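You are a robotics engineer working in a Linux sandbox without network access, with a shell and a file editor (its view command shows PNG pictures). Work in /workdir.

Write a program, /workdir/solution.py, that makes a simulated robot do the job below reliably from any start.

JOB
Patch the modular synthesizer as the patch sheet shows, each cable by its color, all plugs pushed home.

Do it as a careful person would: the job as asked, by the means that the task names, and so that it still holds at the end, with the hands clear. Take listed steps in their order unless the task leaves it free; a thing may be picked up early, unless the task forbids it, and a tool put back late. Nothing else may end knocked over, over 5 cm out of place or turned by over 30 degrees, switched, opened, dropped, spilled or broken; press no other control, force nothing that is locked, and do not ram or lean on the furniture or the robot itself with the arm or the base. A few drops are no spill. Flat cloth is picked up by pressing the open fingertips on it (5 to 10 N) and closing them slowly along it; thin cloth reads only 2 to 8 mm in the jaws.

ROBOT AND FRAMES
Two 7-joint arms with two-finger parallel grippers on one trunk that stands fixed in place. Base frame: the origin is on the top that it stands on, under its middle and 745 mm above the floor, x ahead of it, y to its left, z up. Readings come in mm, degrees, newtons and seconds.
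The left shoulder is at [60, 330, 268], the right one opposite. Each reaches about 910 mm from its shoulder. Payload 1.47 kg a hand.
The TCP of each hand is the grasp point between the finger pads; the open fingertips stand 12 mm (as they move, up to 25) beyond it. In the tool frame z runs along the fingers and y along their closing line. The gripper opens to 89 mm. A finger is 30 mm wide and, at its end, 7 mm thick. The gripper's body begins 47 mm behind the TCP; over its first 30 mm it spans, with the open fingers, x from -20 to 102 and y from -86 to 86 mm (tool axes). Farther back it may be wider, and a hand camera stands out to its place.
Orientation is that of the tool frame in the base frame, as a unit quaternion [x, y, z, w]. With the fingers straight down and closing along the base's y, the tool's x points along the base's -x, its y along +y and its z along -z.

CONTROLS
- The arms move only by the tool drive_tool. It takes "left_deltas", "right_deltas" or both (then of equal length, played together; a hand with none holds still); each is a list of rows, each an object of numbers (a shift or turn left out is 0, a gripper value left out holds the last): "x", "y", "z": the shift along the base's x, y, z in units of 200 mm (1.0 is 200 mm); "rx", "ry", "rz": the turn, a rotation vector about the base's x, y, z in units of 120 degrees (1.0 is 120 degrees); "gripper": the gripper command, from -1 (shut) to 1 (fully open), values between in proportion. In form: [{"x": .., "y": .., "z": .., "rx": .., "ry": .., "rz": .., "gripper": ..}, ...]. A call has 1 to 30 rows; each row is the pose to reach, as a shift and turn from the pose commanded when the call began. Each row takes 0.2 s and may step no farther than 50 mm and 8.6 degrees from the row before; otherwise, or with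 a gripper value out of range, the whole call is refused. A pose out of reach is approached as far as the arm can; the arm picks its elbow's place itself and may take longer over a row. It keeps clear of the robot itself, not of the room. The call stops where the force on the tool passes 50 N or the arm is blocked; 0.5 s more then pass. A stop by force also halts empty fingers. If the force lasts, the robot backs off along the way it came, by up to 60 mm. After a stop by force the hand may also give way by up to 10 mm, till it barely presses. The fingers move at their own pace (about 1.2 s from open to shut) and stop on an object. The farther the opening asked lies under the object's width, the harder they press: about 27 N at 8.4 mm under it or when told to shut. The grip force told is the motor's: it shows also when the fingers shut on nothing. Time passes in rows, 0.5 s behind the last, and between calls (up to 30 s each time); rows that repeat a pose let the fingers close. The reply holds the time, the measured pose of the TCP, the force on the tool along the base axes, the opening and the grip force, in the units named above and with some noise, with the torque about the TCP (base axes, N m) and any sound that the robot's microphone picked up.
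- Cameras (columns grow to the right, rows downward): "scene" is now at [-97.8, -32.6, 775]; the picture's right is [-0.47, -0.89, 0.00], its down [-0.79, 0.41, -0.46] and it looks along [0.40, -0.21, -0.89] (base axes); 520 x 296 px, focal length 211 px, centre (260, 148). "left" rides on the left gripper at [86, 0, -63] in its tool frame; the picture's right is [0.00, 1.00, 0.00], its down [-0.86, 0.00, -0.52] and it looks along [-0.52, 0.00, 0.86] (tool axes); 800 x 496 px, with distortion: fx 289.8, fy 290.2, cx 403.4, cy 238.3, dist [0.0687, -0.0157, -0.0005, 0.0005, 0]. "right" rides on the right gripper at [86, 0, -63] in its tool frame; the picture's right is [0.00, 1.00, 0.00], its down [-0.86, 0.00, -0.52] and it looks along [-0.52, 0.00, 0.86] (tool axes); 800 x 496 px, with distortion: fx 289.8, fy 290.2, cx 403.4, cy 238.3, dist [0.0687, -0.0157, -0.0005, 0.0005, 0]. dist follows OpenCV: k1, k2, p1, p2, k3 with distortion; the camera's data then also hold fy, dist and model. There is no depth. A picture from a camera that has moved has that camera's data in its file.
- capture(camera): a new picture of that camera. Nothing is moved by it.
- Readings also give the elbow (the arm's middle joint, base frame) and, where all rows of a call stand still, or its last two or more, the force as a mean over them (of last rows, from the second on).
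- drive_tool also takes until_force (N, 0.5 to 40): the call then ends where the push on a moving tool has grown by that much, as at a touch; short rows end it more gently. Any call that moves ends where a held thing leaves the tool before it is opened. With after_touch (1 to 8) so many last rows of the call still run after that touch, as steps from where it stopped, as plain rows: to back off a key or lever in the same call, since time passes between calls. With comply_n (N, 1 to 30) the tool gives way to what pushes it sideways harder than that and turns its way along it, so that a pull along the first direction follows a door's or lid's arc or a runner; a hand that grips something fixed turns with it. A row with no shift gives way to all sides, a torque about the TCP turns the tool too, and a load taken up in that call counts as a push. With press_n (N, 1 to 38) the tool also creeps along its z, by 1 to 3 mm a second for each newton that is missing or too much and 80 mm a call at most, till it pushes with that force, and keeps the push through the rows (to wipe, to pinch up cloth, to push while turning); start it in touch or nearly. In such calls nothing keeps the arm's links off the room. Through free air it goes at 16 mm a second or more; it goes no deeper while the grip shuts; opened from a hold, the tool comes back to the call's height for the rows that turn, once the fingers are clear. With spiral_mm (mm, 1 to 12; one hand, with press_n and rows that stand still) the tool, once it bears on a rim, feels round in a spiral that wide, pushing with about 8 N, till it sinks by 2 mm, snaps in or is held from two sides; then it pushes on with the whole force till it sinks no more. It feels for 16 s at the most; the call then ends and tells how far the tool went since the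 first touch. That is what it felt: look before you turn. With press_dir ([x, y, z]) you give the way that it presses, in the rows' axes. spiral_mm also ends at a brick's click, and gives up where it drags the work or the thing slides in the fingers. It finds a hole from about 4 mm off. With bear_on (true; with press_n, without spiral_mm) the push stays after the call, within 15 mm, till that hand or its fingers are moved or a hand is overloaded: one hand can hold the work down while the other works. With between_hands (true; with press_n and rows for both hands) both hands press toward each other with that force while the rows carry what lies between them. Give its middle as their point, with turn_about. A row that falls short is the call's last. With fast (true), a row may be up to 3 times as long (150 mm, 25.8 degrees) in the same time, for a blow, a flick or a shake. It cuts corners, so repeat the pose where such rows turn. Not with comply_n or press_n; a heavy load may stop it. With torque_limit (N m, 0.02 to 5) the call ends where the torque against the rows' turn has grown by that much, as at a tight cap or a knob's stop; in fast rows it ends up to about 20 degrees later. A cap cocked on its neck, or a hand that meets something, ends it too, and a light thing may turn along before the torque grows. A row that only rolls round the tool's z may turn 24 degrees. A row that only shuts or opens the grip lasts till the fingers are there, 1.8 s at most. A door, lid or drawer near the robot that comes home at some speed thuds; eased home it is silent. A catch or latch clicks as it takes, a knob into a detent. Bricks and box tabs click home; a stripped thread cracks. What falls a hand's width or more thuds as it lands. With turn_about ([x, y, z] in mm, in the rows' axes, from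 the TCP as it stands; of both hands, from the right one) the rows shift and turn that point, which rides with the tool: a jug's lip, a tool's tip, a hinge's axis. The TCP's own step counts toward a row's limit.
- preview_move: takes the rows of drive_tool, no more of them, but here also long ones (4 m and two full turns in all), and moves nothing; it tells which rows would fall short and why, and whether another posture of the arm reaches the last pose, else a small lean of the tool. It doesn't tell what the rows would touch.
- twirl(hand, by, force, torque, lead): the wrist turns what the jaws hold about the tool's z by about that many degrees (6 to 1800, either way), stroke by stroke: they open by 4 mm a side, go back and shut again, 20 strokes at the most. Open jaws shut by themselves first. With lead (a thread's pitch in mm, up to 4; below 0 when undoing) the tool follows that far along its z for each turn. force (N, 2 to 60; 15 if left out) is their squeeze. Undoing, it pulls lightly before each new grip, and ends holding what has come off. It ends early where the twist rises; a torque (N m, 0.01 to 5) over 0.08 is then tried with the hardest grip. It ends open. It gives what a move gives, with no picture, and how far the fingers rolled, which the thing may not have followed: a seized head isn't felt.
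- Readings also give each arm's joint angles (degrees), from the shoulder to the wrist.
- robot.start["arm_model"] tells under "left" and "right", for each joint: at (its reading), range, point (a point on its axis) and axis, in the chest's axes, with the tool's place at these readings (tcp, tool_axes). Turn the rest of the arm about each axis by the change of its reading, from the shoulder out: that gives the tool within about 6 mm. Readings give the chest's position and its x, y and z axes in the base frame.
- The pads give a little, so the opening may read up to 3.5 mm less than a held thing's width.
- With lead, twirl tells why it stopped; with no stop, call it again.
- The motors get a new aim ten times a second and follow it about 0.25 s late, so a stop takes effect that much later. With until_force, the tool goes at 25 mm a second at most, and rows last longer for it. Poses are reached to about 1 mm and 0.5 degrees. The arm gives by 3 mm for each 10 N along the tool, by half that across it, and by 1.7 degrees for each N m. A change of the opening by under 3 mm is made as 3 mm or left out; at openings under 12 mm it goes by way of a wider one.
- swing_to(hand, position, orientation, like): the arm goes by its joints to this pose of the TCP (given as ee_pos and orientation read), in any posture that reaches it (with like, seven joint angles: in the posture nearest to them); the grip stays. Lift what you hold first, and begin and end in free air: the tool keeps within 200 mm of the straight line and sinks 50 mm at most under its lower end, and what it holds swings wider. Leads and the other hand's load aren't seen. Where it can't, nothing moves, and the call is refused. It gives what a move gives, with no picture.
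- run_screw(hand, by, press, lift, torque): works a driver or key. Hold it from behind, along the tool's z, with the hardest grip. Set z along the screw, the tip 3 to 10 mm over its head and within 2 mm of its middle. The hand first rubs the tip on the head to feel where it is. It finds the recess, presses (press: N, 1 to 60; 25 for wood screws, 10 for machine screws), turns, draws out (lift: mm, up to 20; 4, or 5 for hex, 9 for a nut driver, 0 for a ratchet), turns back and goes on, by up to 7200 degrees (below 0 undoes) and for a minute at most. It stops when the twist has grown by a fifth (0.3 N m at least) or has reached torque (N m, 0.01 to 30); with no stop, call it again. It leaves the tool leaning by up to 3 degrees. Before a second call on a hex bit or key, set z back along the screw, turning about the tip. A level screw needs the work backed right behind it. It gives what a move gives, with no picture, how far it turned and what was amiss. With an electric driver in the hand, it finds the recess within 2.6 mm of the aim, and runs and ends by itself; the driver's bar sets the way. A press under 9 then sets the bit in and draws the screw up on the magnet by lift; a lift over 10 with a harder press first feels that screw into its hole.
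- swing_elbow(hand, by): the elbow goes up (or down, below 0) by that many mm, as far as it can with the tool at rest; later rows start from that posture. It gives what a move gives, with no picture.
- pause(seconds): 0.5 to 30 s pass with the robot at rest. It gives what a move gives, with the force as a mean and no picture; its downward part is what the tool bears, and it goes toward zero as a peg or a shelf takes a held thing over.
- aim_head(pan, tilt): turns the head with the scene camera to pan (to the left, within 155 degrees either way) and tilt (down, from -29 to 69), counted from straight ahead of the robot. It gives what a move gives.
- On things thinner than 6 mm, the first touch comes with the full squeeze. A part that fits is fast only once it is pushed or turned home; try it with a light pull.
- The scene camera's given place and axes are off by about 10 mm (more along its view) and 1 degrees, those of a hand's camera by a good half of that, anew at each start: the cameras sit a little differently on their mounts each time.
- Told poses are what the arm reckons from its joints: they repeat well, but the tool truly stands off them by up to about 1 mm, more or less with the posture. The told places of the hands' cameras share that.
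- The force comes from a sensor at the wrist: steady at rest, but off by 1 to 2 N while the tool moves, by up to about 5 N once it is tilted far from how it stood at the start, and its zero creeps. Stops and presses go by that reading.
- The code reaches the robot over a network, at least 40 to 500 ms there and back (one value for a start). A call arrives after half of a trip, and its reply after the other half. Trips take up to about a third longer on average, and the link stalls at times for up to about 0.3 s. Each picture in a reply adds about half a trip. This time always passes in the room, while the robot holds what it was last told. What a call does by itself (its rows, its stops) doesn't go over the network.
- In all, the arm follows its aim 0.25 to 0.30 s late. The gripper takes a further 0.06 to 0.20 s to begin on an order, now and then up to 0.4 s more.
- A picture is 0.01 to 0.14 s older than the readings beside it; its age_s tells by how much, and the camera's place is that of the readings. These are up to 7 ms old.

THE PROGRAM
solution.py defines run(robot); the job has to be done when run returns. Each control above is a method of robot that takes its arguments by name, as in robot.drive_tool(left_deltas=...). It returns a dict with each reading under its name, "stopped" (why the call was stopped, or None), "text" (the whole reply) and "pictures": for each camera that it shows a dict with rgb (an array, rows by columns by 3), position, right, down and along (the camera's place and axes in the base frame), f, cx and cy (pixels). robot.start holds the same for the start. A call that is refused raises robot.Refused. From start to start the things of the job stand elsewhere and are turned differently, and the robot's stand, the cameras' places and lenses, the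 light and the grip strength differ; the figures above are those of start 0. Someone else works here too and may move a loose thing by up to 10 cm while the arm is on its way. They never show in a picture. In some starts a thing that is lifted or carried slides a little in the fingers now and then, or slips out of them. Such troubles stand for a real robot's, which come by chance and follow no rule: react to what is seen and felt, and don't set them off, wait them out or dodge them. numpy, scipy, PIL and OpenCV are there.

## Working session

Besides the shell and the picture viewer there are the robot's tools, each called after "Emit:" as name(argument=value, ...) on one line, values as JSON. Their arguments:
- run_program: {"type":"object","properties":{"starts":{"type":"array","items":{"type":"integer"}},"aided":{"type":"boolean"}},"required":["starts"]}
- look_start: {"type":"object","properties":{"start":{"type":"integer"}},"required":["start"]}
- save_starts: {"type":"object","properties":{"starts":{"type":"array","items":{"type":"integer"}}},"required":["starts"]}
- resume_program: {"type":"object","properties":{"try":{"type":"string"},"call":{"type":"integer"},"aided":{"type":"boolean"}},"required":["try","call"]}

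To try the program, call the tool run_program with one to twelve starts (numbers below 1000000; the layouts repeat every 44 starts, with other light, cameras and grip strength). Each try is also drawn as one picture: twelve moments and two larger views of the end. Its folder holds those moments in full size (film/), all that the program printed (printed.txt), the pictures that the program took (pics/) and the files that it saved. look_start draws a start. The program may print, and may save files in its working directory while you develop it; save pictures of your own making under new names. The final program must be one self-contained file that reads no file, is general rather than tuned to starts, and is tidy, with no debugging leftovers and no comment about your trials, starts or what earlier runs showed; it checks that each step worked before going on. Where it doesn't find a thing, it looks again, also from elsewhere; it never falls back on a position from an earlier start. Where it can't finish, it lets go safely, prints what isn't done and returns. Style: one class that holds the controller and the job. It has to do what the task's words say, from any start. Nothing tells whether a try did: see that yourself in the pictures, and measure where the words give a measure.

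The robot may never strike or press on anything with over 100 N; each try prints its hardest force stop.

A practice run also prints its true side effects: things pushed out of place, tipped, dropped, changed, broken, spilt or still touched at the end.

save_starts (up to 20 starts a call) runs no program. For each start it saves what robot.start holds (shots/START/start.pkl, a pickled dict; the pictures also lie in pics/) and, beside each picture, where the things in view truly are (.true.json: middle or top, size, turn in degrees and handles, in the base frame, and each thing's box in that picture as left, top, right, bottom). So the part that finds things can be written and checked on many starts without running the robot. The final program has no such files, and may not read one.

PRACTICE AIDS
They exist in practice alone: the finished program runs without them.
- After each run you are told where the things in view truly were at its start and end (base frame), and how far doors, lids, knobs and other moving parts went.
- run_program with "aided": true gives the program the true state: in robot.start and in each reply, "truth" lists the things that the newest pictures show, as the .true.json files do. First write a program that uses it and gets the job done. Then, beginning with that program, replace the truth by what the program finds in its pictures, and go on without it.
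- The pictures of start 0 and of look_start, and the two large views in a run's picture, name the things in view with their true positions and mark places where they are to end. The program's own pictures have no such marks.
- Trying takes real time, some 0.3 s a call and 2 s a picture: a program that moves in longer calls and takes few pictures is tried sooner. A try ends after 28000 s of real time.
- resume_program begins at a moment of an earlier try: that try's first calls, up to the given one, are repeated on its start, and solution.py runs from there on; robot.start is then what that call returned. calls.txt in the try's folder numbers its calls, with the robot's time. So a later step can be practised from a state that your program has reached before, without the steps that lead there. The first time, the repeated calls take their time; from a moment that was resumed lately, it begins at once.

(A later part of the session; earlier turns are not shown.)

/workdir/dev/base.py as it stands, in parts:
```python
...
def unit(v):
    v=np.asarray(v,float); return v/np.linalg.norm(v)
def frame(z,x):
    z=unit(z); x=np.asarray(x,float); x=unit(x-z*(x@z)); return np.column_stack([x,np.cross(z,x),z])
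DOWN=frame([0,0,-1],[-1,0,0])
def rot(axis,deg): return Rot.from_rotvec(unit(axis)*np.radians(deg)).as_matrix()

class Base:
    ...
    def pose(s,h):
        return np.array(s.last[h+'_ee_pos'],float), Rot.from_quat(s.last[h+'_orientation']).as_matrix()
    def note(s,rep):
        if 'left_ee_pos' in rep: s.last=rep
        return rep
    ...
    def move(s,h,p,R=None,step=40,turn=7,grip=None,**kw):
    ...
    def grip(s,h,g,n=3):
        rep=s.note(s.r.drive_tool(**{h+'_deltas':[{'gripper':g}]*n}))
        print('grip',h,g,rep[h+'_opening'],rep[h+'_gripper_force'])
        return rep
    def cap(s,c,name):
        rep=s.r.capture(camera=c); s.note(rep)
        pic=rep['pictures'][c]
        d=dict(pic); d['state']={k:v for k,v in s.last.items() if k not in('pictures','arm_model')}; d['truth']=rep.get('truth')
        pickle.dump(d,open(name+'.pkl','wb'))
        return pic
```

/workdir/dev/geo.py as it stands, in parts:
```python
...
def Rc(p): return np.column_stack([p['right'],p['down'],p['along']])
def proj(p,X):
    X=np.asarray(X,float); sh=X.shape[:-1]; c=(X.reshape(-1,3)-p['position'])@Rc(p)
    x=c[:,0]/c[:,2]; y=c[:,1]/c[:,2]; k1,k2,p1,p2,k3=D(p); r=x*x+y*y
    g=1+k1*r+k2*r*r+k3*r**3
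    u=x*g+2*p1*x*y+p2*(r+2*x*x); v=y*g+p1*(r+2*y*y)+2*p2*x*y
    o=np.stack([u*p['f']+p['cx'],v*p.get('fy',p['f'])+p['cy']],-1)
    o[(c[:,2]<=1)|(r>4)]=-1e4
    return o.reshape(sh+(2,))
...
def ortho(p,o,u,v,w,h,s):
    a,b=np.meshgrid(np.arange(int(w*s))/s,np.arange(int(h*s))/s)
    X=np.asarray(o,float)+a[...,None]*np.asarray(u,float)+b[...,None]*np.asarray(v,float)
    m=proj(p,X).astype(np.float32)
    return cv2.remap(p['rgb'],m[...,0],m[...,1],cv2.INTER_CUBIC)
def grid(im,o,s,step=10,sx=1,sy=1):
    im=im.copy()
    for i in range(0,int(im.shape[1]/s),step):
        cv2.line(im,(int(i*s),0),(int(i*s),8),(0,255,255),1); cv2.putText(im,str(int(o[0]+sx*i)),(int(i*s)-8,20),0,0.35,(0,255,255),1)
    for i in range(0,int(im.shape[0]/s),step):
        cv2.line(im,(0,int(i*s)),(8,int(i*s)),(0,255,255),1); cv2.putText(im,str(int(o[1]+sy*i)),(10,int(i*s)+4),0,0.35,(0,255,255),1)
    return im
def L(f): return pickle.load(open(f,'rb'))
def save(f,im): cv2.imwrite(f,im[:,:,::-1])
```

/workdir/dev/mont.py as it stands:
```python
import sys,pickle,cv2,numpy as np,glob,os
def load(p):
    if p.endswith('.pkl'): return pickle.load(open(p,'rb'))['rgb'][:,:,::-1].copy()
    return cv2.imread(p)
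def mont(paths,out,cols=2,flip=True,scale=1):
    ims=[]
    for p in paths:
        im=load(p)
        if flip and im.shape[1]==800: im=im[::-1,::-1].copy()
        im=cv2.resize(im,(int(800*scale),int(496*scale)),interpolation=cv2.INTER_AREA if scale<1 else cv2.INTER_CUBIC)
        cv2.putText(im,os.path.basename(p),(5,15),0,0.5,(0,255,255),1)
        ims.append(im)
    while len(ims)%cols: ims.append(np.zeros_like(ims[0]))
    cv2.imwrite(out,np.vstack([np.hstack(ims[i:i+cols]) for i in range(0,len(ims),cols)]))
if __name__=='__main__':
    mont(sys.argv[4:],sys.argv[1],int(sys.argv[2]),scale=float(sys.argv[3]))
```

View /workdir/tmp/a.png

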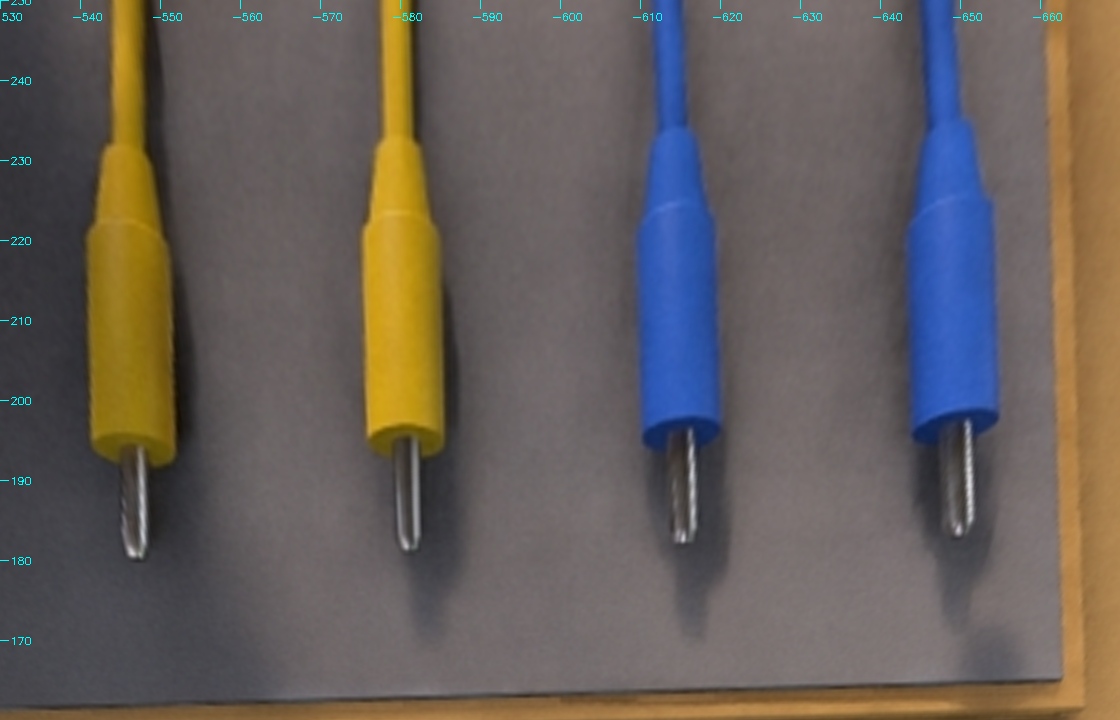

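View /workdir/tmp/b.png

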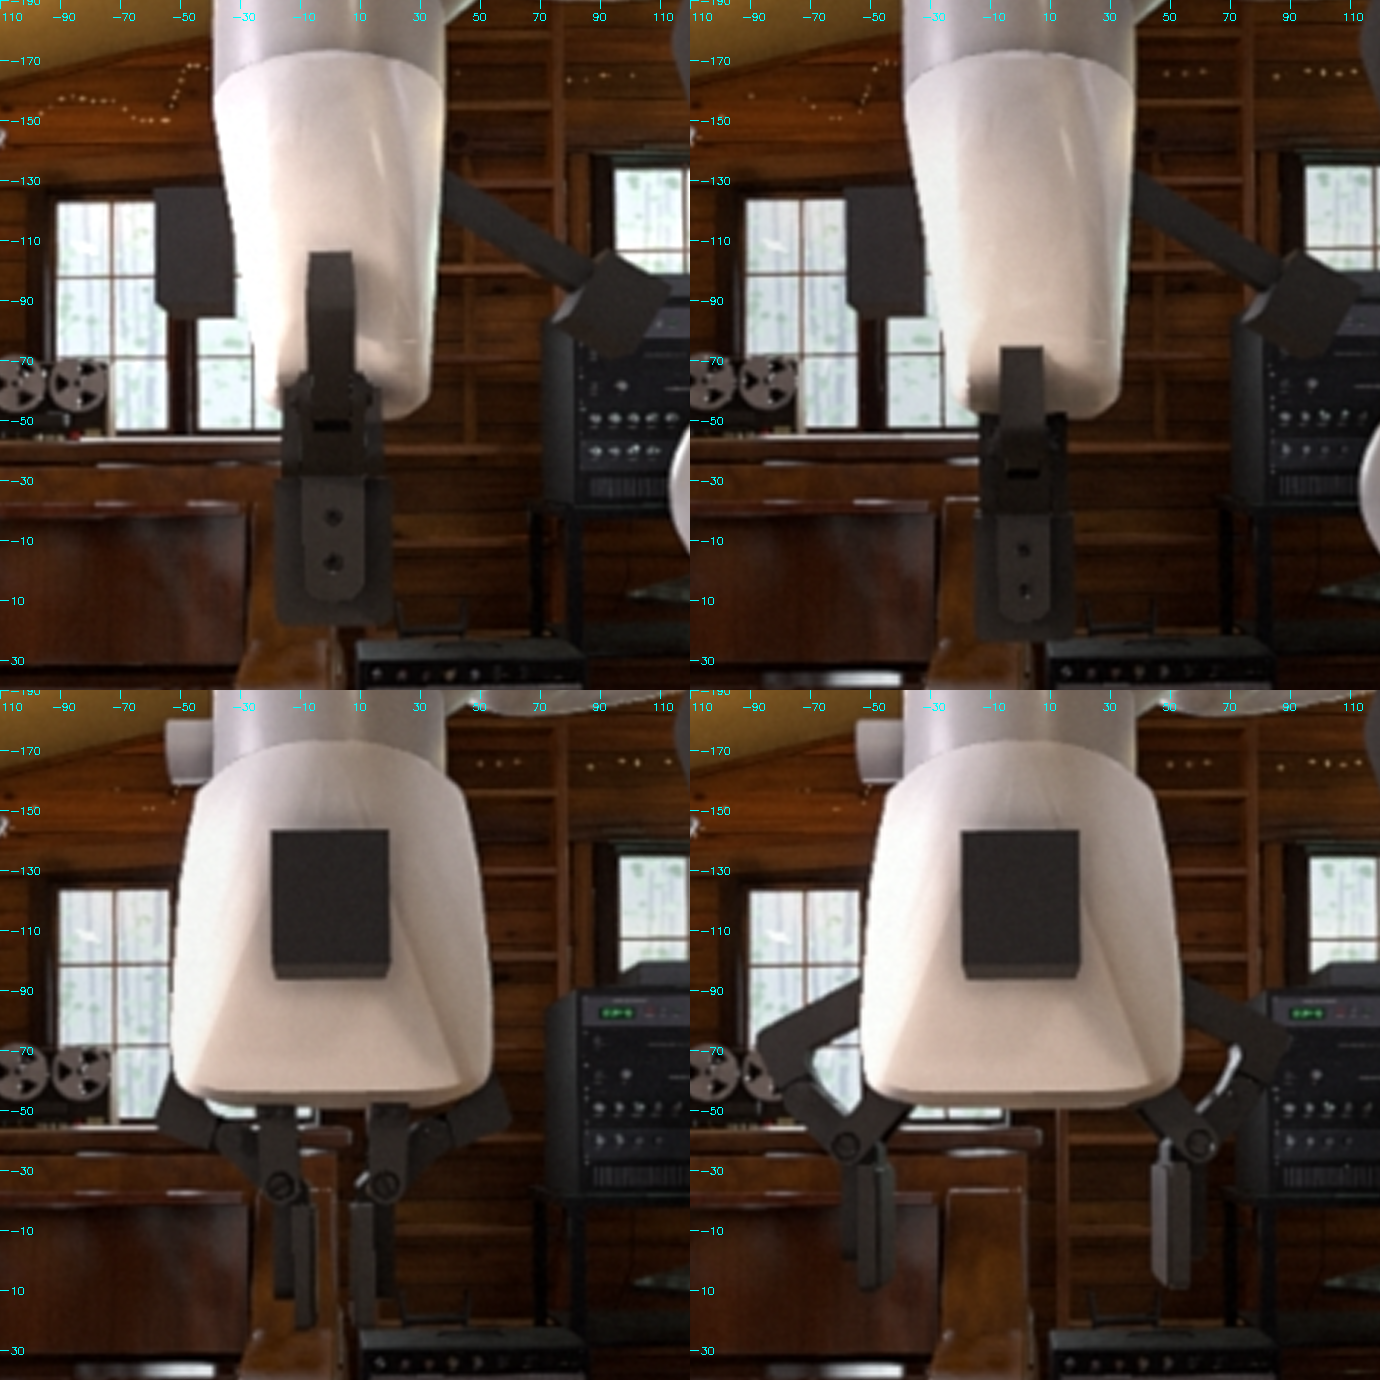

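```bash
cd /workdir; cat > dev/kin.py <<'EOF'
import pickle,numpy as np
from scipy.spatial.transform import Rotation as Rot
from scipy.optimize import least_squares
from base import *
S=pickle.load(open('/workdir/shots/0/start.pkl','rb'))
def fk(h,q,pts=False):
    m=S['arm_model'][h]; R=np.eye(3); t=np.array([0,0,267.9]); P=[]
    for a,p,ax,qi in zip(m['at'],m['point'],m['axis'],q):
        p=np.array(p); P.append(R@p+t)
        Q=Rot.from_rotvec(unit(ax)*np.radians(qi-a)).as_matrix()
        t=t+R@(p-Q@p); R=R@Q
    T=R@np.array(m['tool_axes']).T
    return (R@m['tcp']+t,T,np.array(P)) if pts else (R@m['tcp']+t,T)
def ik(h,p,R,q0,w=0.02):
    m=S['arm_model'][h]; lo,hi=np.array(m['range']).T; q0=np.clip(np.array(q0,float),lo+1,hi-1)
    def f(q):
        a,A=fk(h,q); return np.r_[a-p,Rot.from_matrix(A@R.T).as_rotvec()*300,(q-q0)*w]
    r=least_squares(f,q0,bounds=(lo,hi)); return r.x,np.linalg.norm(r.fun[:6])
EOF
cat > tmp/a.py <<'EOF'
import sys; sys.path.insert(0,'dev')
from kin import *
np.set_printoptions(precision=0,suppress=True,linewidth=200)
print(fk('right',[-33.5, -61.5, 44.2, 168.9, 40.8, 69.6, 154.7]))
OUT=frame([0,0,-1],[1,0,0])
for tilt in (0,15,25,35):
    R=rot([0,1,0],tilt)@OUT
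    for p in ([210,-333,90],[250,-317,90],[250,-126,90],[213,-462,90],[200,-333,90],[260,-250,220]):
        q,e=ik('right',np.array(p),R,[0,-30,0,150,0,60,0]); print(tilt,R[:,2].round(2)*100,p,q,round(e,1),fk('right',q,True)[2][[3,4]].ravel())
V=frame([0,-1,0],[0,0,1])
for p in ([260,-50,200],[260,-250,200],[260,-450,200],[260,-500,170],[200,100,200]):
    for q0 in ([70,0,0,100,0,0,0],[70,-30,0,130,0,-30,0]):
        q,e=ik('left',np.array(p),V,q0); print(p,q,round(e,1),fk('left',q,True)[2][[3,4]].ravel())
for p in ([200,100,32],[200,-60,32],[200,-200,78],[200,-330,78],[200,-380,78]):
    q,e=ik('left',np.array(p),OUT,[70,0,0,100,0,60,60]); print(p,q,round(e,1),fk('left',q,True)[2][[3,4]].ravel())
EOF
python3 tmp/a.py
```

```text
(array([ 280., -300.,  130.]), array([[-1., -0.,  0.],
       [-0.,  1., -0.],
       [-0., -0., -1.]]))
0 [   0.    0. -100.] [210, -333, 90] [  46. -113.  -64.  181.  -64.  112.   47.] 0.3 [ -99. -564.  175.  159. -389.  337.]
0 [   0.    0. -100.] [250, -317, 90] [ -0. -54.   6. 181.   6.  53.  -0.] 0.1 [-145. -324.  484.  174. -317.  337.]
0 [   0.    0. -100.] [250, -126, 90] [ 23. -26.  28. 165.  19.  40.  33.] 0.0 [ -31. -341.  551.  187. -168.  337.]
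0 [   0.    0. -100.] [213, -462, 90] [-27. -50. -20. 179. -19.  51. -28.] 0.0 [-118. -258.  495.  146. -426.  337.]
0 [   0.    0. -100.] [200, -333, 90] [  47. -116.  -63.  181.  -62.  116.   48.] 5.5 [ -92. -563.  161.  156. -390.  340.]
0 [   0.    0. -100.] [260, -250, 220] [  9. -56.  10. 160.   8.  76.  13.] 0.0 [-154. -356.  474.  186. -267.  467.]
15 [-26.   0. -97.] [210, -333, 90] [ -1. -45.  -0. 176.  -0.  64.  -1.] 0.0 [-110. -329.  512.  200. -332.  348.]
15 [-26.   0. -97.] [250, -317, 90] [  2. -32.   1. 169.   2.  58.   2.] 0.0 [ -50. -332.  544.  241. -319.  348.]
15 [-26.   0. -97.] [250, -126, 90] [ 19. -15.  22. 155.  19.  52.  26.] 0.0 [  25. -322.  563.  248. -160.  346.]
15 [-26.   0. -97.] [213, -462, 90] [-19. -33. -16. 168. -19.  58. -19.] 0.0 [ -53. -306.  542.  208. -437.  347.]
15 [-26.   0. -97.] [200, -333, 90] [ -1. -49.  -0. 177.  -1.  67.  -1.] 0.0 [-126. -328.  500.  190. -332.  348.]
15 [-26.   0. -97.] [260, -250, 220] [  7. -40.   8. 150.   8.  84.  11.] 0.0 [ -87. -342.  526.  252. -264.  478.]
25 [-42.   0. -91.] [210, -333, 90] [ -0. -30.  -0. 168.  -0.  67.  -0.] 0.0 [ -42. -330.  548.  245. -332.  346.]
25 [-42.   0. -91.] [250, -317, 90] [  1. -20.   1. 161.   2.  64.   1.] 0.0 [   8. -330.  561.  285. -319.  346.]
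25 [-42.   0. -91.] [250, -126, 90] [ 18.  -7.  19. 149.  19.  60.  23.] 0.0 [  67. -310.  565.  291. -156.  343.]
25 [-42.   0. -91.] [213, -462, 90] [-16. -22. -14. 162. -18.  63. -16.] 0.0 [  -2. -326.  559.  251. -441.  345.]
25 [-42.   0. -91.] [200, -333, 90] [ -0. -33.  -0. 170.  -0.  68.  -0.] 0.0 [ -56. -329.  542.  235. -332.  346.]
25 [-42.   0. -91.] [260, -250, 220] [  7. -30.   7. 144.   9.  90.  10.] 0.0 [ -39. -335.  549.  297. -263.  475.]
35 [-57.   0. -82.] [210, -333, 90] [ -0. -18.  -0. 161.  -0.  72.  -0.] 0.0 [  22. -330.  563.  289. -333.  336.]
35 [-57.   0. -82.] [250, -317, 90] [  1.  -9.   1. 153.   2.  71.   1.] 0.0 [  64. -329.  566.  329. -319.  336.]
35 [-57.   0. -82.] [250, -126, 90] [ 17.   1.  16. 142.  19.  68.  21.] 0.0 [ 109. -300.  560.  333. -153.  333.]
35 [-57.   0. -82.] [213, -462, 90] [-13. -11. -12. 155. -17.  70. -14.] 0.0 [  51. -339.  565.  294. -444.  335.]
35 [-57.   0. -82.] [200, -333, 90] [ -0. -20.  -0. 163.  -0.  72.  -0.] 0.0 [  10. -330.  561.  279. -333.  336.]
35 [-57.   0. -82.] [260, -250, 220] [  6. -20.   6. 138.   9.  96.  10.] 0.0 [   9. -330.  561.  340. -263.  465.]
[260, -50, 200] [  54.   -5.  -18.  164.  124.   76. -164.] 0.0 [ 86. 320. 564. 239. 197. 273.]
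[260, -50, 200] [ 34.  36.   1. 154. -56. -95.  -9.] 0.0 [237. 211. 476. 249. 197. 125.]
[260, -250, 200] [ 55.  44.   4. 123. -33. -78.   5.] 0.0 [197. 131. 441. 266.  -3. 124.]
[260, -250, 200] [ 57.  44.   1. 123. -33. -79.   6.] 0.0 [191. 127. 441. 268.  -3. 124.]
[260, -450, 200] [ 62.  68.   9.  71. -32. -50.  13.] 0.0 [ 188.   69.  330.  277. -203.  126.]
[260, -450, 200] [ 63.  68.   7.  71. -32. -50.  14.] 0.0 [ 185.   67.  330.  279. -203.  126.]
[260, -500, 170] [ 58.  92.  42.  37. -59. -29.   9.] 0.2 [ 185.   65.  217.  271. -253.   95.]
[260, -500, 170] [ 57.  92.  43.  38. -59. -29.   7.] 0.3 [ 187.   66.  218.  269. -253.   95.]
[200, 100, 200] [ -58.  -33.   54.  181.   89.  119. -163.] 13.3 [ 24. 194. 530. 192. 351. 265.]
[200, 100, 200] [ 106.  -59. -142.  170. -124.  -40.  -10.] 0.0 [167. 581. 386. 187. 347. 125.]
[200, 100, 32] [ 63. -12.  -5. 169.  -3.  23.  60.] 0.0 [ 59. 341. 565. 163. 166. 279.]
[200, -60, 32] [ 72.  11.  -1. 141.   1.  28.  70.] 0.0 [ 96. 227. 545. 174.  11. 279.]
[200, -200, 78] [ 76.  26.  -1. 109.   0.  45.  75.] 0.0 [ 103.  162.  510.  180. -127.  325.]
[200, -330, 78] [79. 50. -1. 67.  1. 62. 78.] 0.0 [ 112.   76.  414.  184. -256.  325.]
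[200, -380, 78] [79. 74. -0. 24.  0. 82. 79.] 1.0 [ 117.   39.  297.  185. -304.  325.]
```

```bash
cd /workdir; cat >> dev/base.py <<'EOF'
    def swing(s,h,p,R,like=None):
        kw={} if like is None else dict(like=[float(v) for v in like])
        rep=s.note(s.r.swing_to(hand=h,position=[float(v) for v in p],orientation=[float(v) for v in Rot.from_matrix(R).as_quat()],**kw))
        print('swing',h,rep[h+'_ee_pos'],rep[h+'_joint angles'],rep['stopped'])
        return rep
    def truth(s,name,pic=None):
        return [t for t in (pic or s.last)['truth'] if name in t['name']]
OUT=frame([0,0,-1],[1,0,0])
def G(mm): return float(mm/88.7*2-1)
EOF
cat > dev/e2.py <<'EOF'
def run(robot):
    b=Base(robot)
    b.move('left',[300,0,300],DOWN)
    b.swing('left',[220,-25,150],OUT,[72,0,0,130,0,40,70])
    b.move('right',[250,-600,300],DOWN)
    b.swing('right',[260,-400,250],rot([0,1,0],25)@OUT,[0,-30,0,144,0,90,0])
    b.cap('right','r0')
    b.cap('left','l0')
    c=np.array([186,-25,14.]); R=rot([0,0,1],2)@OUT; ax=R[:,0]
    p=c-ax*17
    b.move('left',p+[0,0,40],R,grip=G(26))
    b.cap('left','l1')
    rep=b.move('left',p+[0,0,12],R,step=3,until_force=3)
    print(rep['text'])
    q=b.pose('left')[0]
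    b.move('left',[p[0],p[1],q[2]+2],R)
    b.grip('left',-1,4)
    b.cap('left','l2')
    b.move('left',[p[0],p[1],120],R,step=15)
    b.move('left',[230,-150,170],R,step=15)
    b.cap('left','l3')
    V=frame([0,-1,0],[0,0,1])
    b.move('left',[250,-200,190],V,step=15)
    b.cap('left','l4')
    b.move('right',[250,-330,290],rot([1,0,0],0)@rot([0,0,1],-90)@rot([0,1,0],45)@OUT)
    b.cap('right','r1')
    b.move('right',[280,-218,290],rot([0,1,0],25)@OUT)
    b.cap('right','r2')
    b.cap('left','l5')
    b.cap('scene','s0')
EOF
cat dev/base.py dev/e2.py > solution.py
```

```text
(no output)
```

Emit:
run_program(starts=[0], aided=true)

```text
start 0: the program ran to its end; ended at 38 s after 23 calls; force stops 0; side effects: bs shirt was pushed out of place; ms pink cable a is still touched; bs shirt is still touched; picture: runs/005_start0/film.png
truly, at the start (base frame, mm): red synth cable middle [294.0, 29.0, 11.0]; yellow synth cable middle [311.0, -563.0, 11.0]; yellow synth plug middle [201.0, -549.0, 14.0], turned -88.0 degrees; yellow synth plug middle [202.0, -583.0, 14.0], turned -88.0 degrees; green synth cable middle [292.0, 97.0, 11.0]; green synth plug middle [182.0, 111.0, 14.0], turned -88.0 degrees; blue synth cable middle [312.0, -631.0, 11.0]; blue synth plug middle [203.0, -617.0, 14.0], turned -88.0 degrees; blue synth plug middle [204.0, -651.0, 14.0], turned -88.0 degrees; pink synth cable middle [296.0, -39.0, 11.0]; patch sheet middle [563.0, -238.0, 133.0], turned -84.0 degrees; synth kit board middle [282.0, -269.0, 5.0], turned -88.0 degrees
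truly, at the end (base frame, mm): red synth cable middle [294.0, 29.0, 11.0]; red synth plug middle [184.0, 43.0, 14.0], turned -88.0 degrees; red synth plug middle [185.0, 9.0, 14.0], turned -88.0 degrees; yellow synth cable middle [311.0, -563.0, 11.0]; yellow synth plug middle [201.0, -549.0, 14.0], turned -88.0 degrees; yellow synth plug middle [202.0, -583.0, 14.0], turned -88.0 degrees; green synth cable middle [292.0, 97.0, 11.0]; green synth plug middle [182.0, 111.0, 14.0], turned -88.0 degrees; green synth plug middle [183.0, 77.0, 14.0], turned -88.0 degrees; blue synth cable middle [312.0, -631.0, 11.0]; blue synth plug middle [203.0, -617.0, 14.0], turned -88.0 degrees; blue synth plug middle [204.0, -651.0, 14.0], turned -88.0 degrees; pink synth cable middle [301.0, -144.0, 117.0]; pink synth plug middle [249.0, -223.0, 206.0], turned 171.0 degrees; pink synth plug middle [242.0, -77.0, 14.0], turned 87.0 degrees; modular synthesizer middle [258.0, -302.0, 38.0], turned -88.0 degrees
truly, parts that move: piano seventh octave a key slides from 0 (shut) to 10 (open) mm: -0 at the start, -0 to -0 on the way, -0 at the end
2.7, -15.9, 27.5, 119.7, 7.5, 74.5, -132.8] None []
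swing left [220.1, -25.3, 149.7] [64.4, -9.0, 1.3, 140.5, 0.1, 48.6, 65.6] None
move right [ 250 -600  300] err [ 0.6  1.  -0.3] 0.1 F [-0.2, -0.3, 0.1] q [-77.0, -31.0, 17.5, 132.3, 9.0, 77.6, 116.2] None []
swing right [260.4, -400.0, 250.1] [-5.2, -31.0, -6.4, 140.3, -7.5, 95.4, -9.0] None
move left [169.  -25.6  54. ] err [-0.1  0.8  0.3] 0.6 F [0.1, 0.2, 0.3] q [66.5, 1.0, 6.3, 149.3, 0.5, 29.5, 74.7] None []
move left [169.  -25.6  26. ] err [ 0.1 -0.8  8.3] 0.3 F [-0.3, -0.3, 0.6] q [66.4, 5.0, 6.3, 149.0, -1.2, 26.2, 75.8] stopped in row 9 (left hand): the force on the tool changed by as much as was asked; the commanded pose now lies on the row's line, as far along as the tool got []
time_s: 16.7
left_ee_pos: [169.1, -26.4, 34.3]
left_orientation: [1.0, 0.017, -0.001, -0.002]
left_contact_force: [-0.3, -0.3, 0.6]
left_ft_torque: [0.03, -0.03, 0.0]
left_opening: 26.4
left_gripper_force: 0.0
left_joint angles: [66.4, 5.0, 6.3, 149.0, -1.2, 26.2, 75.8]
left_elbow: [85.9, 257.0, 555.0]
right_ee_pos: [260.4, -399.9, 250.0]
right_orientation: [0.976, -0.002, -0.216, 0.0]
right_contact_force: [0.2, -0.2, 0.2]
right_ft_torque: [0.03, 0.01, -0.02]
right_opening: 88.7
right_gripper_force: 0.1
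right_joint angles: [-5.2, -31.0, -6.4, 140.3, -7.4, 95.4, -8.9]
right_elbow: [-46.0, -325.9, 546.0]
left joints allow a turn about the tool's z of: [250.0, -100.0]
chest position: [-0.0, -0.0, 267.9]
chest axes: [[1.0, 0.0, 0.0], [0.0, 1.0, 0.0], [0.0, 0.0, 1.0]]
head pan, tilt: [-27.7, 62.8]
stopped in row 9 (left hand): the force on the tool changed by as much as was asked; the commanded pose now lies on the row's line, as far along as the tool got
move left [169.  -25.6  36.3] err [-0.3  1.  -0.2] 0.5 F [0.2, 0.0, 0.2] q [66.6, 4.3, 6.3, 149.7, -1.9, 25.9, 76.5] None []
grip left -1 9.5 26.5
move left [169.  -25.6 120. ] err [-0.2 -0.5  0.2] 0.1 F [0.2, 0.3, -0.2] q [65.9, -8.9, 7.1, 146.0, 1.6, 42.9, 73.6] None []
move left [ 230 -150  170] err [ 0.8 -0.3 -0.5] 0.2 F [0.3, 0.1, -0.2] q [63.8, 11.1, 7.0, 113.3, -1.6, 55.8, 73.5] None []
move left [ 250 -200  190] err [-0.4 -0.2 -0.6] 0.2 F [0.0, 1.2, -1.9] q [-25.5, 113.4, 80.3, 127.4, -176.0, 14.0, 60.9] None []
move right [ 250 -330  290] err [ 0.  -0.6 -0.6] 0.4 F [0.2, -0.5, 0.2] q [-29.8, -43.3, -11.7, 148.8, 27.7, 102.0, 52.7] None []
move right [ 280 -218  290] err [-0.3  0.6  0.3] 0.2 F [0.0, 0.0, 0.3] q [3.8, -26.1, 12.2, 129.7, 11.3, 100.1, 13.2] None []
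```

```bash
cd /workdir; R=runs/005_start0; python3 dev/mont.py tmp/m.png 2 1 $R/l1.pkl $R/l2.pkl $R/l3.pkl $R/l4.pkl $R/r1.pkl $R/r2.pkl $R/s0.pkl $R/r0.pkl
```

```text
(no output)
```

View /workdir/tmp/m.png

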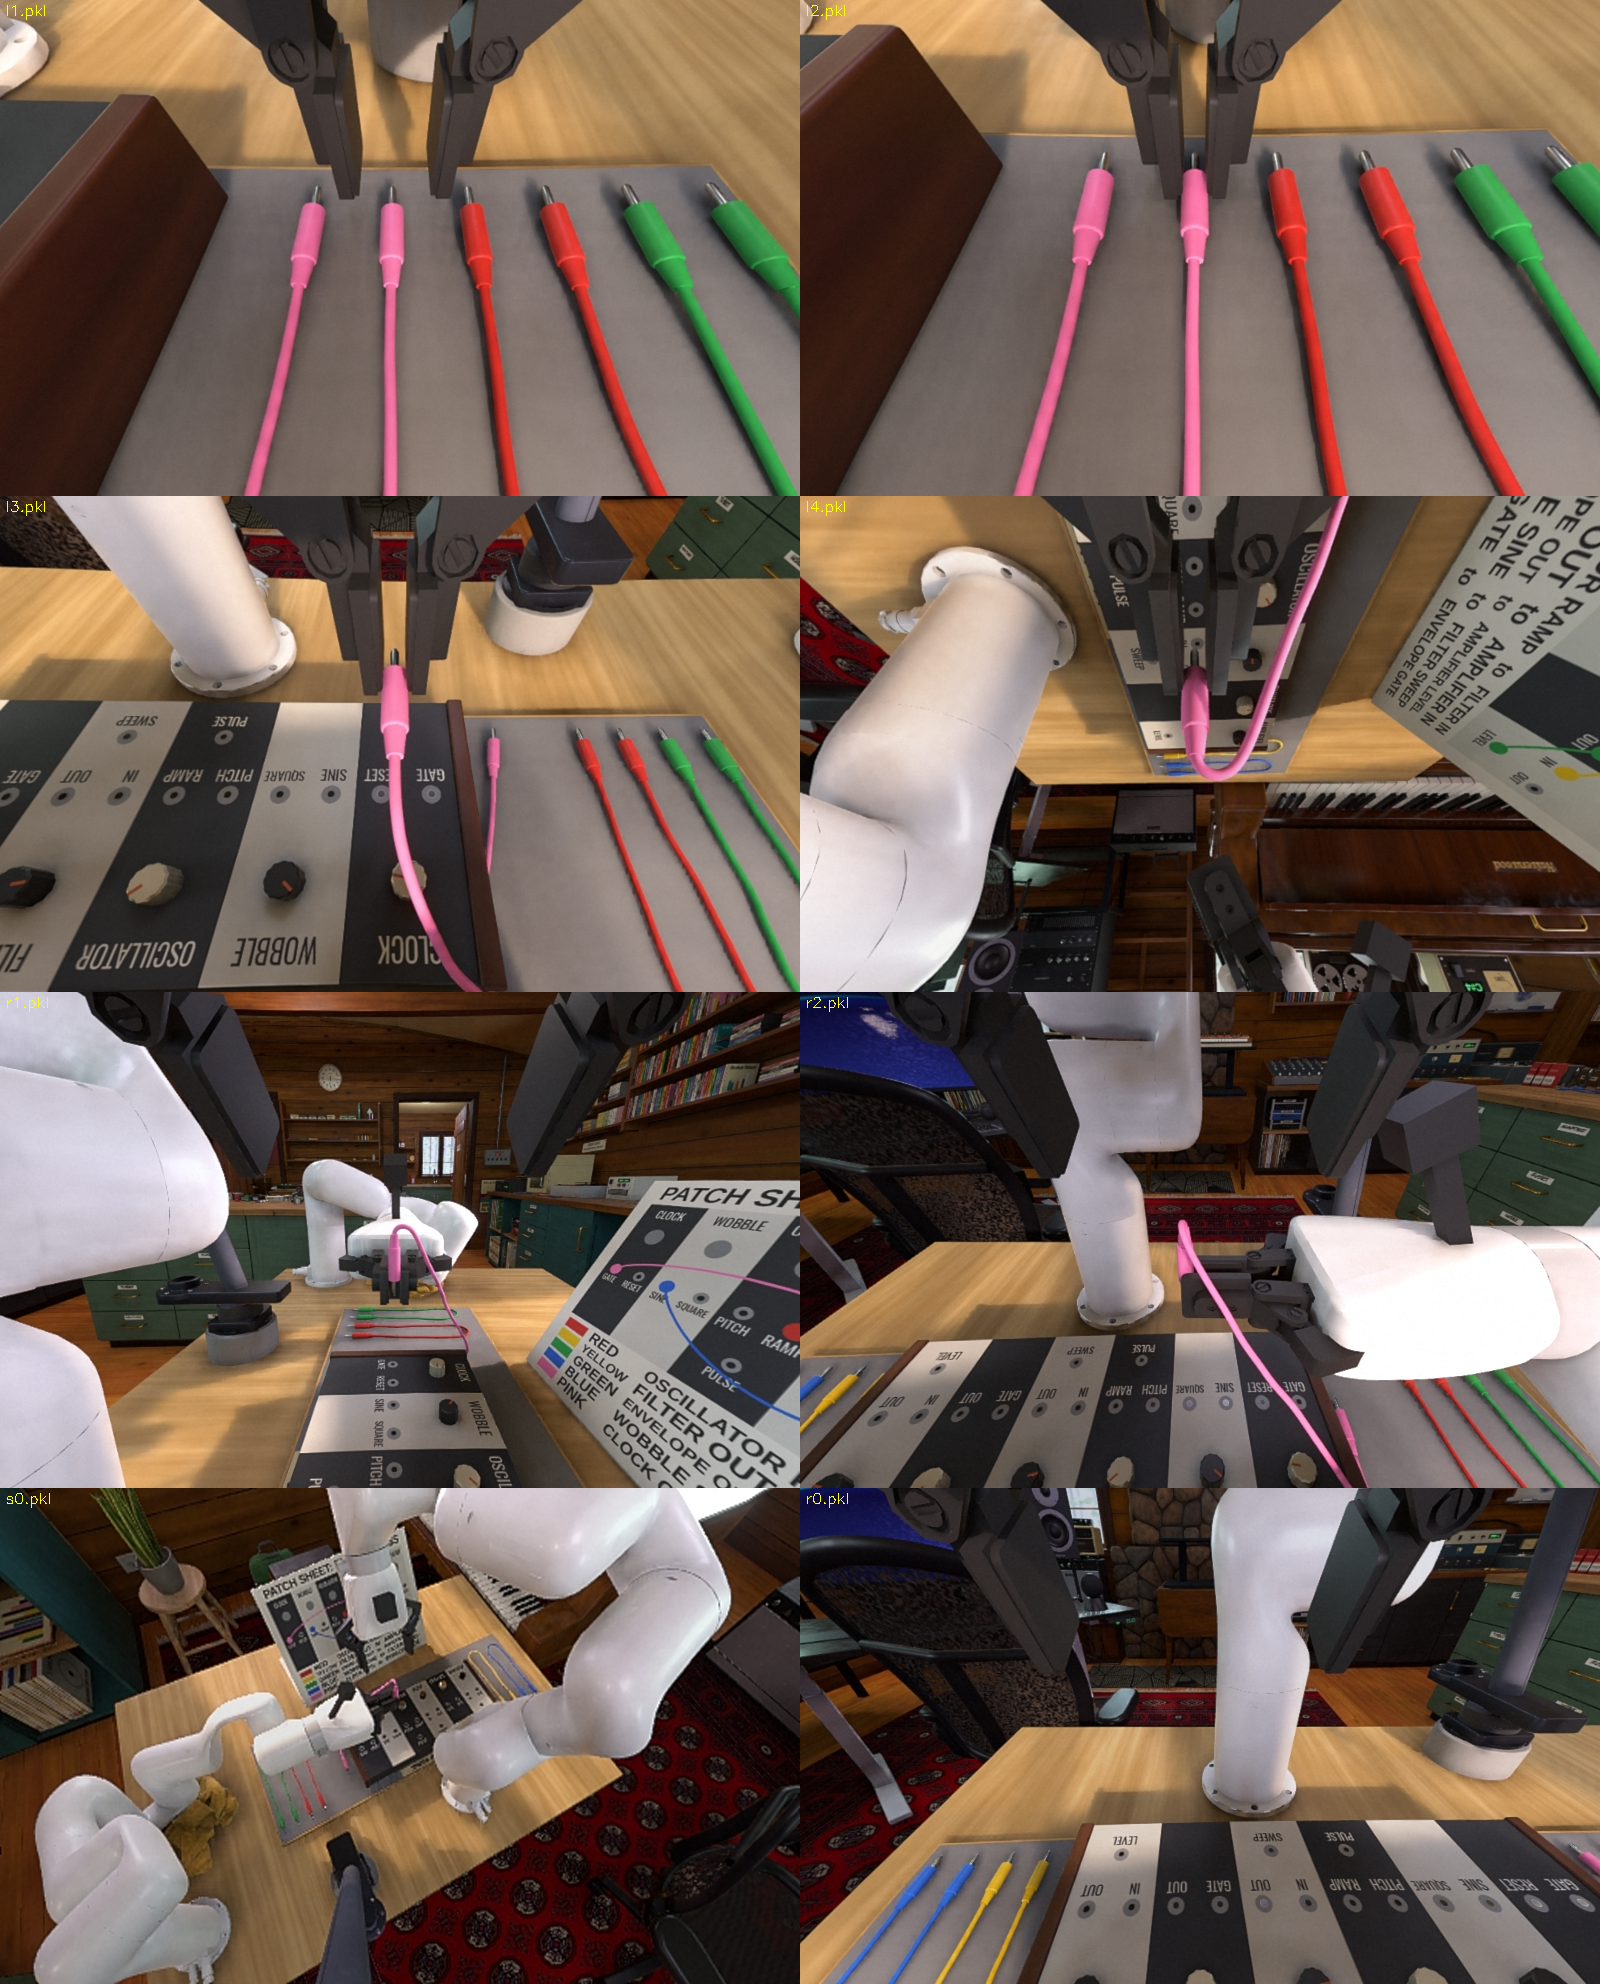

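```bash
cd /workdir; cat > tmp/a.py <<'EOF'
import sys; sys.path.insert(0,'dev')
from geo import *
R='runs/004_start0/'
P={k:L(R+k+'.pkl') for k in 'r0 r1 r2 r3 r4 r5'.split()}
a=np.radians(2); u=np.array([np.sin(a),-np.cos(a),0]); v=np.array([-np.cos(a),-np.sin(a),0])
c=np.array([258,-302,54.5])
ims=[grid(ortho(P[k],c-220*u-100*v,u,v,440,200,3.5),(-220,-100),3.5,20) for k in ('r3','r4')]
save('tmp/a.png',np.vstack(ims))
EOF
python3 tmp/a.py
```

```text
(no output)
```

View /workdir/tmp/a.png

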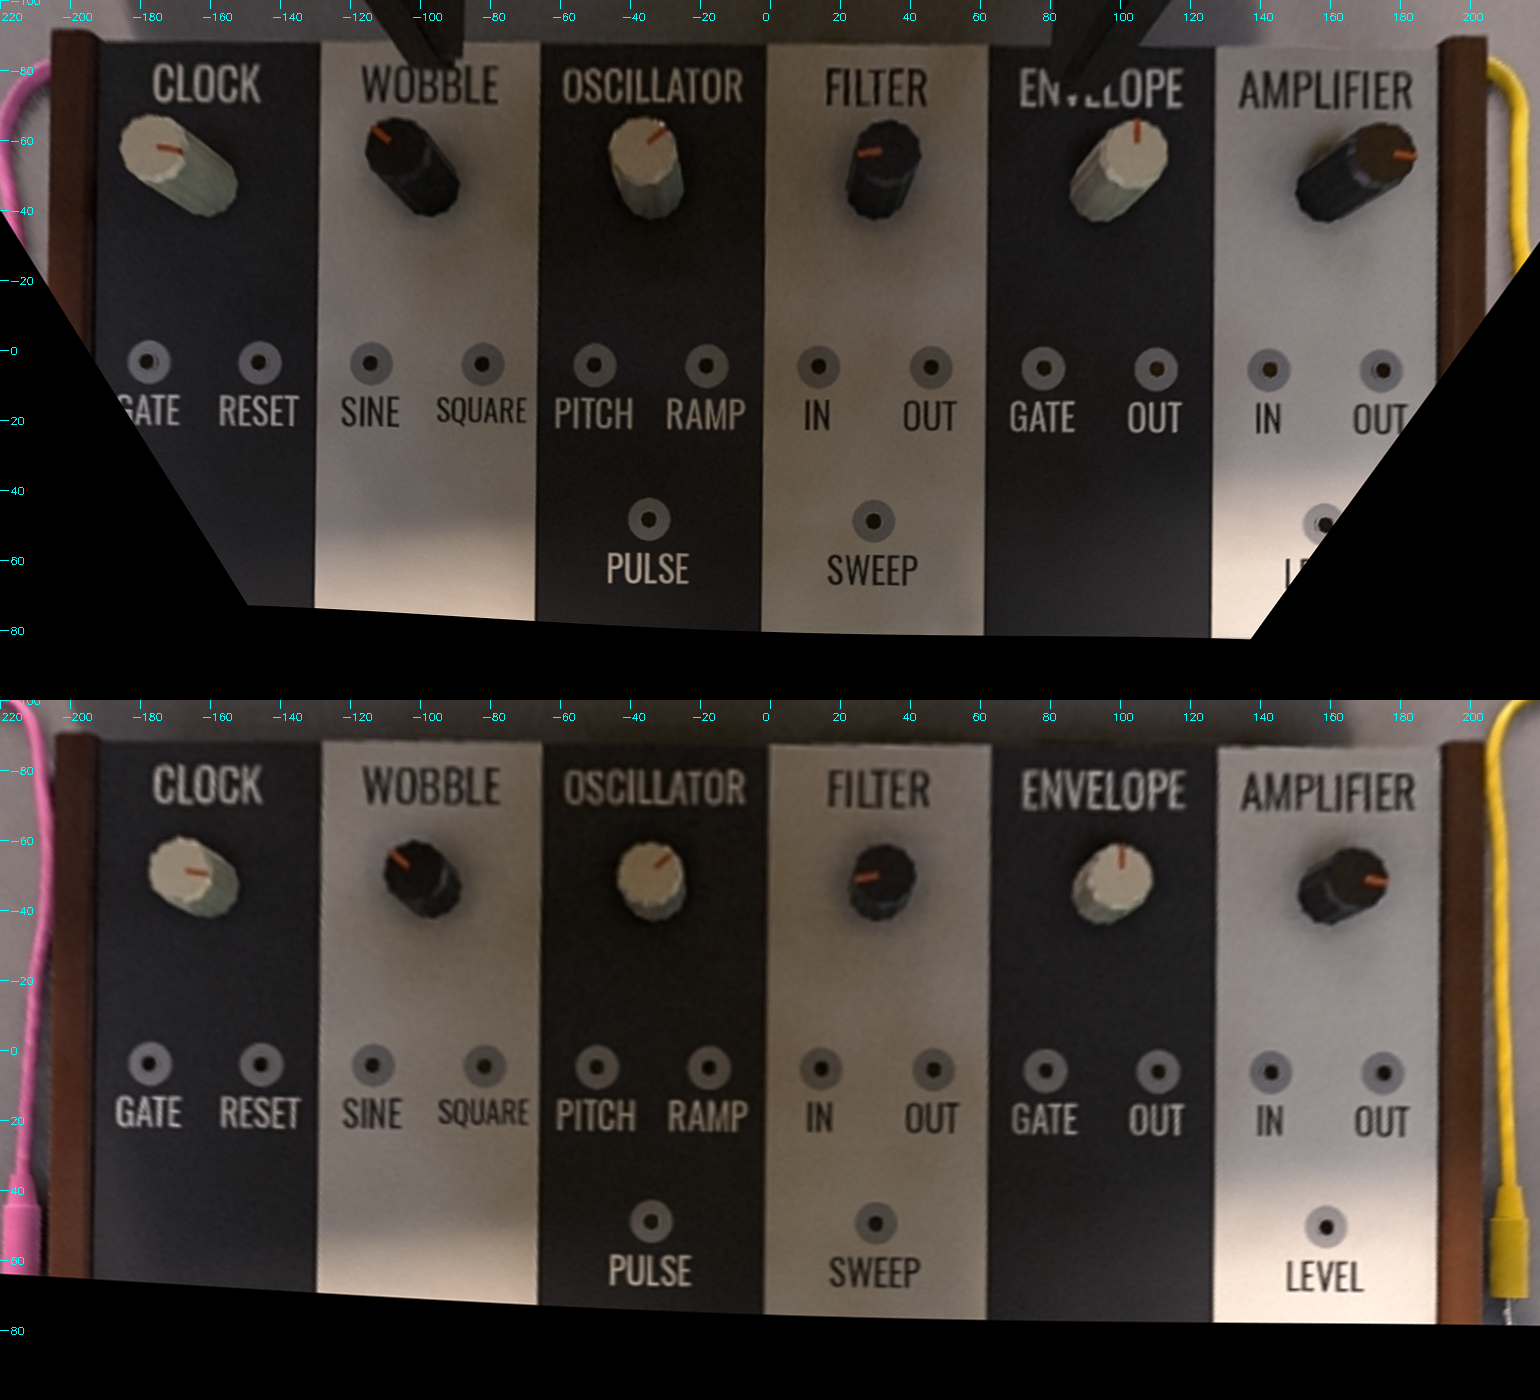

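```bash
cd /workdir; cat > tmp/a.py <<'EOF'
import sys; sys.path.insert(0,'dev')
from geo import *
from scipy.optimize import least_squares
P={k:L('runs/004_start0/'+k+'.pkl') for k in 'r0 r2 r3 r4 r5'.split()}
P['a']=L('runs/005_start0/r0.pkl');P['b']=L('runs/005_start0/r2.pkl')
J=np.array([[0,176-32*k,0] for k in range(12)]+[[-44,y,0] for y in (32,-32,-160)],float)
def world(p): return J@Rot.from_euler('z',p[3],degrees=True).as_matrix().T+p[:3]
s=4; yy,xx=np.mgrid[-36:37,-36:37]/s; r=np.hypot(xx,yy)
bl=lambda m: cv2.GaussianBlur(m.astype(np.float32),(0,0),1.5)
W=(r<8.5).astype(np.float32)
B=np.stack([W,bl(r<6)*W,bl(r<2.1)*W]).reshape(3,-1).T; Q=np.linalg.qr(B)[0].T.reshape(3,73,73).astype(np.float32)
def find(p,X,rad=7):
    h=9+rad
    g=ortho(p,X-[h,h,0],[1,0,0],[0,1,0],2*h+.25,2*h+.25,s).astype(np.float32).mean(2)
    c=[cv2.matchTemplate(g,q,cv2.TM_CCORR) for q in Q]
    sc=(c[1]**2+c[2]**2)/(cv2.matchTemplate(g*g,W,cv2.TM_CCORR)-c[0]**2+100)
    j,i=np.unravel_index(sc.argmax(),sc.shape)
    if min(i,j)<1 or max(i,j)>len(sc)-2: return None,0
    d=lambda a,b,c:0.5*(a-c)/(a-2*b+c)
    return X+[(i+d(*sc[j,i-1:i+2]))/s-rad,(j+d(*sc[j-1:j+2,i]))/s-rad,0],sc[j,i]
def corr(p,c):
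    q=dict(p); R=Rc(p); q['position']=p['position']+R@c[:3]; R=R@Rot.from_rotvec(c[3:],degrees=True).as_matrix()
    q['right'],q['down'],q['along']=R.T; return q
x=np.r_[250,-302,54.5,2,np.zeros(6)]
for it in range(3):
    obs=[]
    for k,p in P.items():
        q=corr(p,x[4:])
        for i,X in enumerate(world(x[:4])):
            uv=proj(q,X)
            if not(15<uv[0]<785 and 15<uv[1]<480): continue
            Y,sc=find(q,X,9 if it==0 else 4)
            if sc>0.6: obs.append((k,i,proj(q,Y),sc))
    def f(x):
        Wd=world(x[:4]); C={k:corr(p,x[4:]) for k,p in P.items()}
        return np.r_[np.concatenate([proj(C[k],Wd[i])-uv for k,i,uv,_ in obs])/0.5,x[4:7]/5,x[7:]/0.6]
    r_=least_squares(f,x,loss='soft_l1'); x=r_.x
    print(len(obs),x.round(2),np.sqrt(np.diag(np.linalg.inv(r_.jac.T@r_.jac))).round(2))
res=f(x)[:-6].reshape(-1,2)*0.5
for k in P:
    m=[o[0]==k for o in obs]
    if any(m): print(k,sum(m),res[m].mean(0).round(2),res[m].std(0).round(2),np.round([o[3] for o in obs if o[0]==k],2))
print(world(x[:4]).round(1))
EOF
python3 tmp/a.py
```

```text
94 [ 2.5027e+02 -3.0062e+02  5.1280e+01  1.6700e+00 -1.7400e+00 -4.7700e+00
  1.4200e+00 -1.5000e-01  3.5000e-01  4.0000e-02] [1.14 0.05 5.15 0.03 0.11 3.66 3.81 0.04 0.02 0.02]
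94 [ 2.5027e+02 -3.0062e+02  5.1260e+01  1.6700e+00 -1.7300e+00 -4.7800e+00
  1.4300e+00 -1.5000e-01  3.5000e-01  4.0000e-02] [1.14 0.05 5.15 0.03 0.11 3.66 3.81 0.04 0.02 0.02]
94 [ 2.5027e+02 -3.0062e+02  5.1270e+01  1.6700e+00 -1.7300e+00 -4.7800e+00
  1.4300e+00 -1.5000e-01  3.5000e-01  4.0000e-02] [1.14 0.05 5.15 0.03 0.11 3.66 3.81 0.04 0.02 0.02]
r0 12 [ 0.2  -0.13] [0.1  0.05] [0.95 0.89 0.91 0.96 0.96 0.93 0.93 0.97 0.98 0.92 0.97 0.94]
r2 9 [-0.24 -0.04] [0.4  0.11] [0.91 0.95 0.96 0.94 0.95 0.98 0.97 0.95 0.93]
r3 14 [-0.1  0. ] [0.31 0.23] [0.9  0.92 0.95 0.93 0.93 0.95 0.96 0.96 0.94 0.95 0.96 0.95 0.94 0.96]
r4 15 [0.14 0.28] [0.14 0.07] [0.95 0.95 0.96 0.98 0.96 0.96 0.97 0.98 0.95 0.97 0.98 0.98 0.97 0.98
 0.94]
r5 15 [-0.04 -0.08] [0.27 0.11] [0.96 0.96 0.98 0.98 0.96 0.96 0.98 0.98 0.95 0.96 0.98 0.97 0.97 0.98
 0.94]
a 15 [ 0.04 -0.1 ] [0.28 0.15] [0.92 0.93 0.96 0.96 0.94 0.95 0.97 0.8  0.96 0.97 0.97 0.97 0.95 0.97
 0.91]
b 14 [-0.04  0.06] [0.18 0.12] [0.96 0.69 0.82 0.95 0.96 0.97 0.97 0.94 0.94 0.97 0.96 0.95 0.97 0.88]
[[ 245.1 -124.7   51.3]
 [ 246.1 -156.7   51.3]
 [ 247.  -188.7   51.3]
 [ 247.9 -220.7   51.3]
 [ 248.9 -252.6   51.3]
 [ 249.8 -284.6   51.3]
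 [ 250.7 -316.6   51.3]
 [ 251.7 -348.6   51.3]
 [ 252.6 -380.6   51.3]
 [ 253.5 -412.6   51.3]
 [ 254.5 -444.6   51.3]
 [ 255.4 -476.5   51.3]
 [ 205.4 -269.9   51.3]
 [ 207.2 -333.9   51.3]
 [ 211.  -461.8   51.3]]
```

```bash
cd /workdir; cat > dev/e3.py <<'EOF'
def run(robot):
    b=Base(robot)
    b.move('left',[330,150,330],DOWN)
    b.move('right',[250,-600,300],DOWN)
    b.swing('right',[260,-400,250],rot([0,1,0],25)@OUT,[0,-30,0,144,0,90,0])
    b.move('right',[270,-400,110],OUT,grip=G(0))
    b.move('right',[270,-400,88],OUT)
    rep=b.move('right',[270,-400,70],OUT,step=2,until_force=3)
    print(rep['text'])
    b.move('right',[270,-400,150],OUT)
    b.cap('right','r0')
    b.move('right',[270,-300,180],rot([0,0,1],90)@rot([0,1,0],0)@OUT)
    b.cap('right','r1')
    b.move('right',[270,-560,180],OUT)
    c=np.array([202,-583,14.]); Z=rot([0,0,1],1.7); ax=Z[:,0]
    R=Z@rot([0,1,0],60)@DOWN
    p=c+ax*24; p[2]=35
    b.move('right',p+[0,0,120],rot([0,0,1],-90)@OUT,grip=G(26))
    b.move('right',p+[0,0,100],R)
    b.move('right',p+[0,0,12],R)
    b.cap('right','r2')
    rep=b.move('right',p+[0,0,-6],R,step=2,until_force=3)
    q=b.pose('right')[0]
    b.move('right',[p[0],p[1],q[2]+1.5],R)
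    b.grip('right',-1,4)
    b.cap('right','r3')
    Tp,TR=b.pose('right')
    tip=TR.T@(c-ax*25-Tp); d=TR.T@(-ax); print('tip',tip,d)
    b.move('right',p+[0,0,100],R,step=15)
    b.cap('right','r4')
    RI=Z@rot([0,1,0],30)@OUT
    b.move('right',[270,-520,160],rot([0,0,1],-90)@OUT,step=15)
    J=np.array([254.5,-444.6,53.])
    b.move('right',J+[0,0,40]-RI@tip,RI,step=15)
    b.cap('right','r5')
    b.move('right',J+[0,0,5]-RI@tip,RI,step=15)
    b.cap('right','r6')
    rep=b.note(robot.drive_tool(right_deltas=[{}]*5,press_n=30,press_dir=[0,0,-1],spiral_mm=4))
    print(rep['text'])
    Tp,TR=b.pose('right'); print('tip at',Tp+TR@tip)
    b.cap('right','r7')
    b.grip('right',G(24))
    b.cap('right','r8')
    b.move('right',Tp+[30,0,60],RI,step=15)
    b.cap('right','r9')
    b.move('right',[270,-480,200],OUT,grip=1)
    b.cap('right','r10')
EOF
cat dev/base.py dev/e3.py > solution.py
```

```text
(no output)
```

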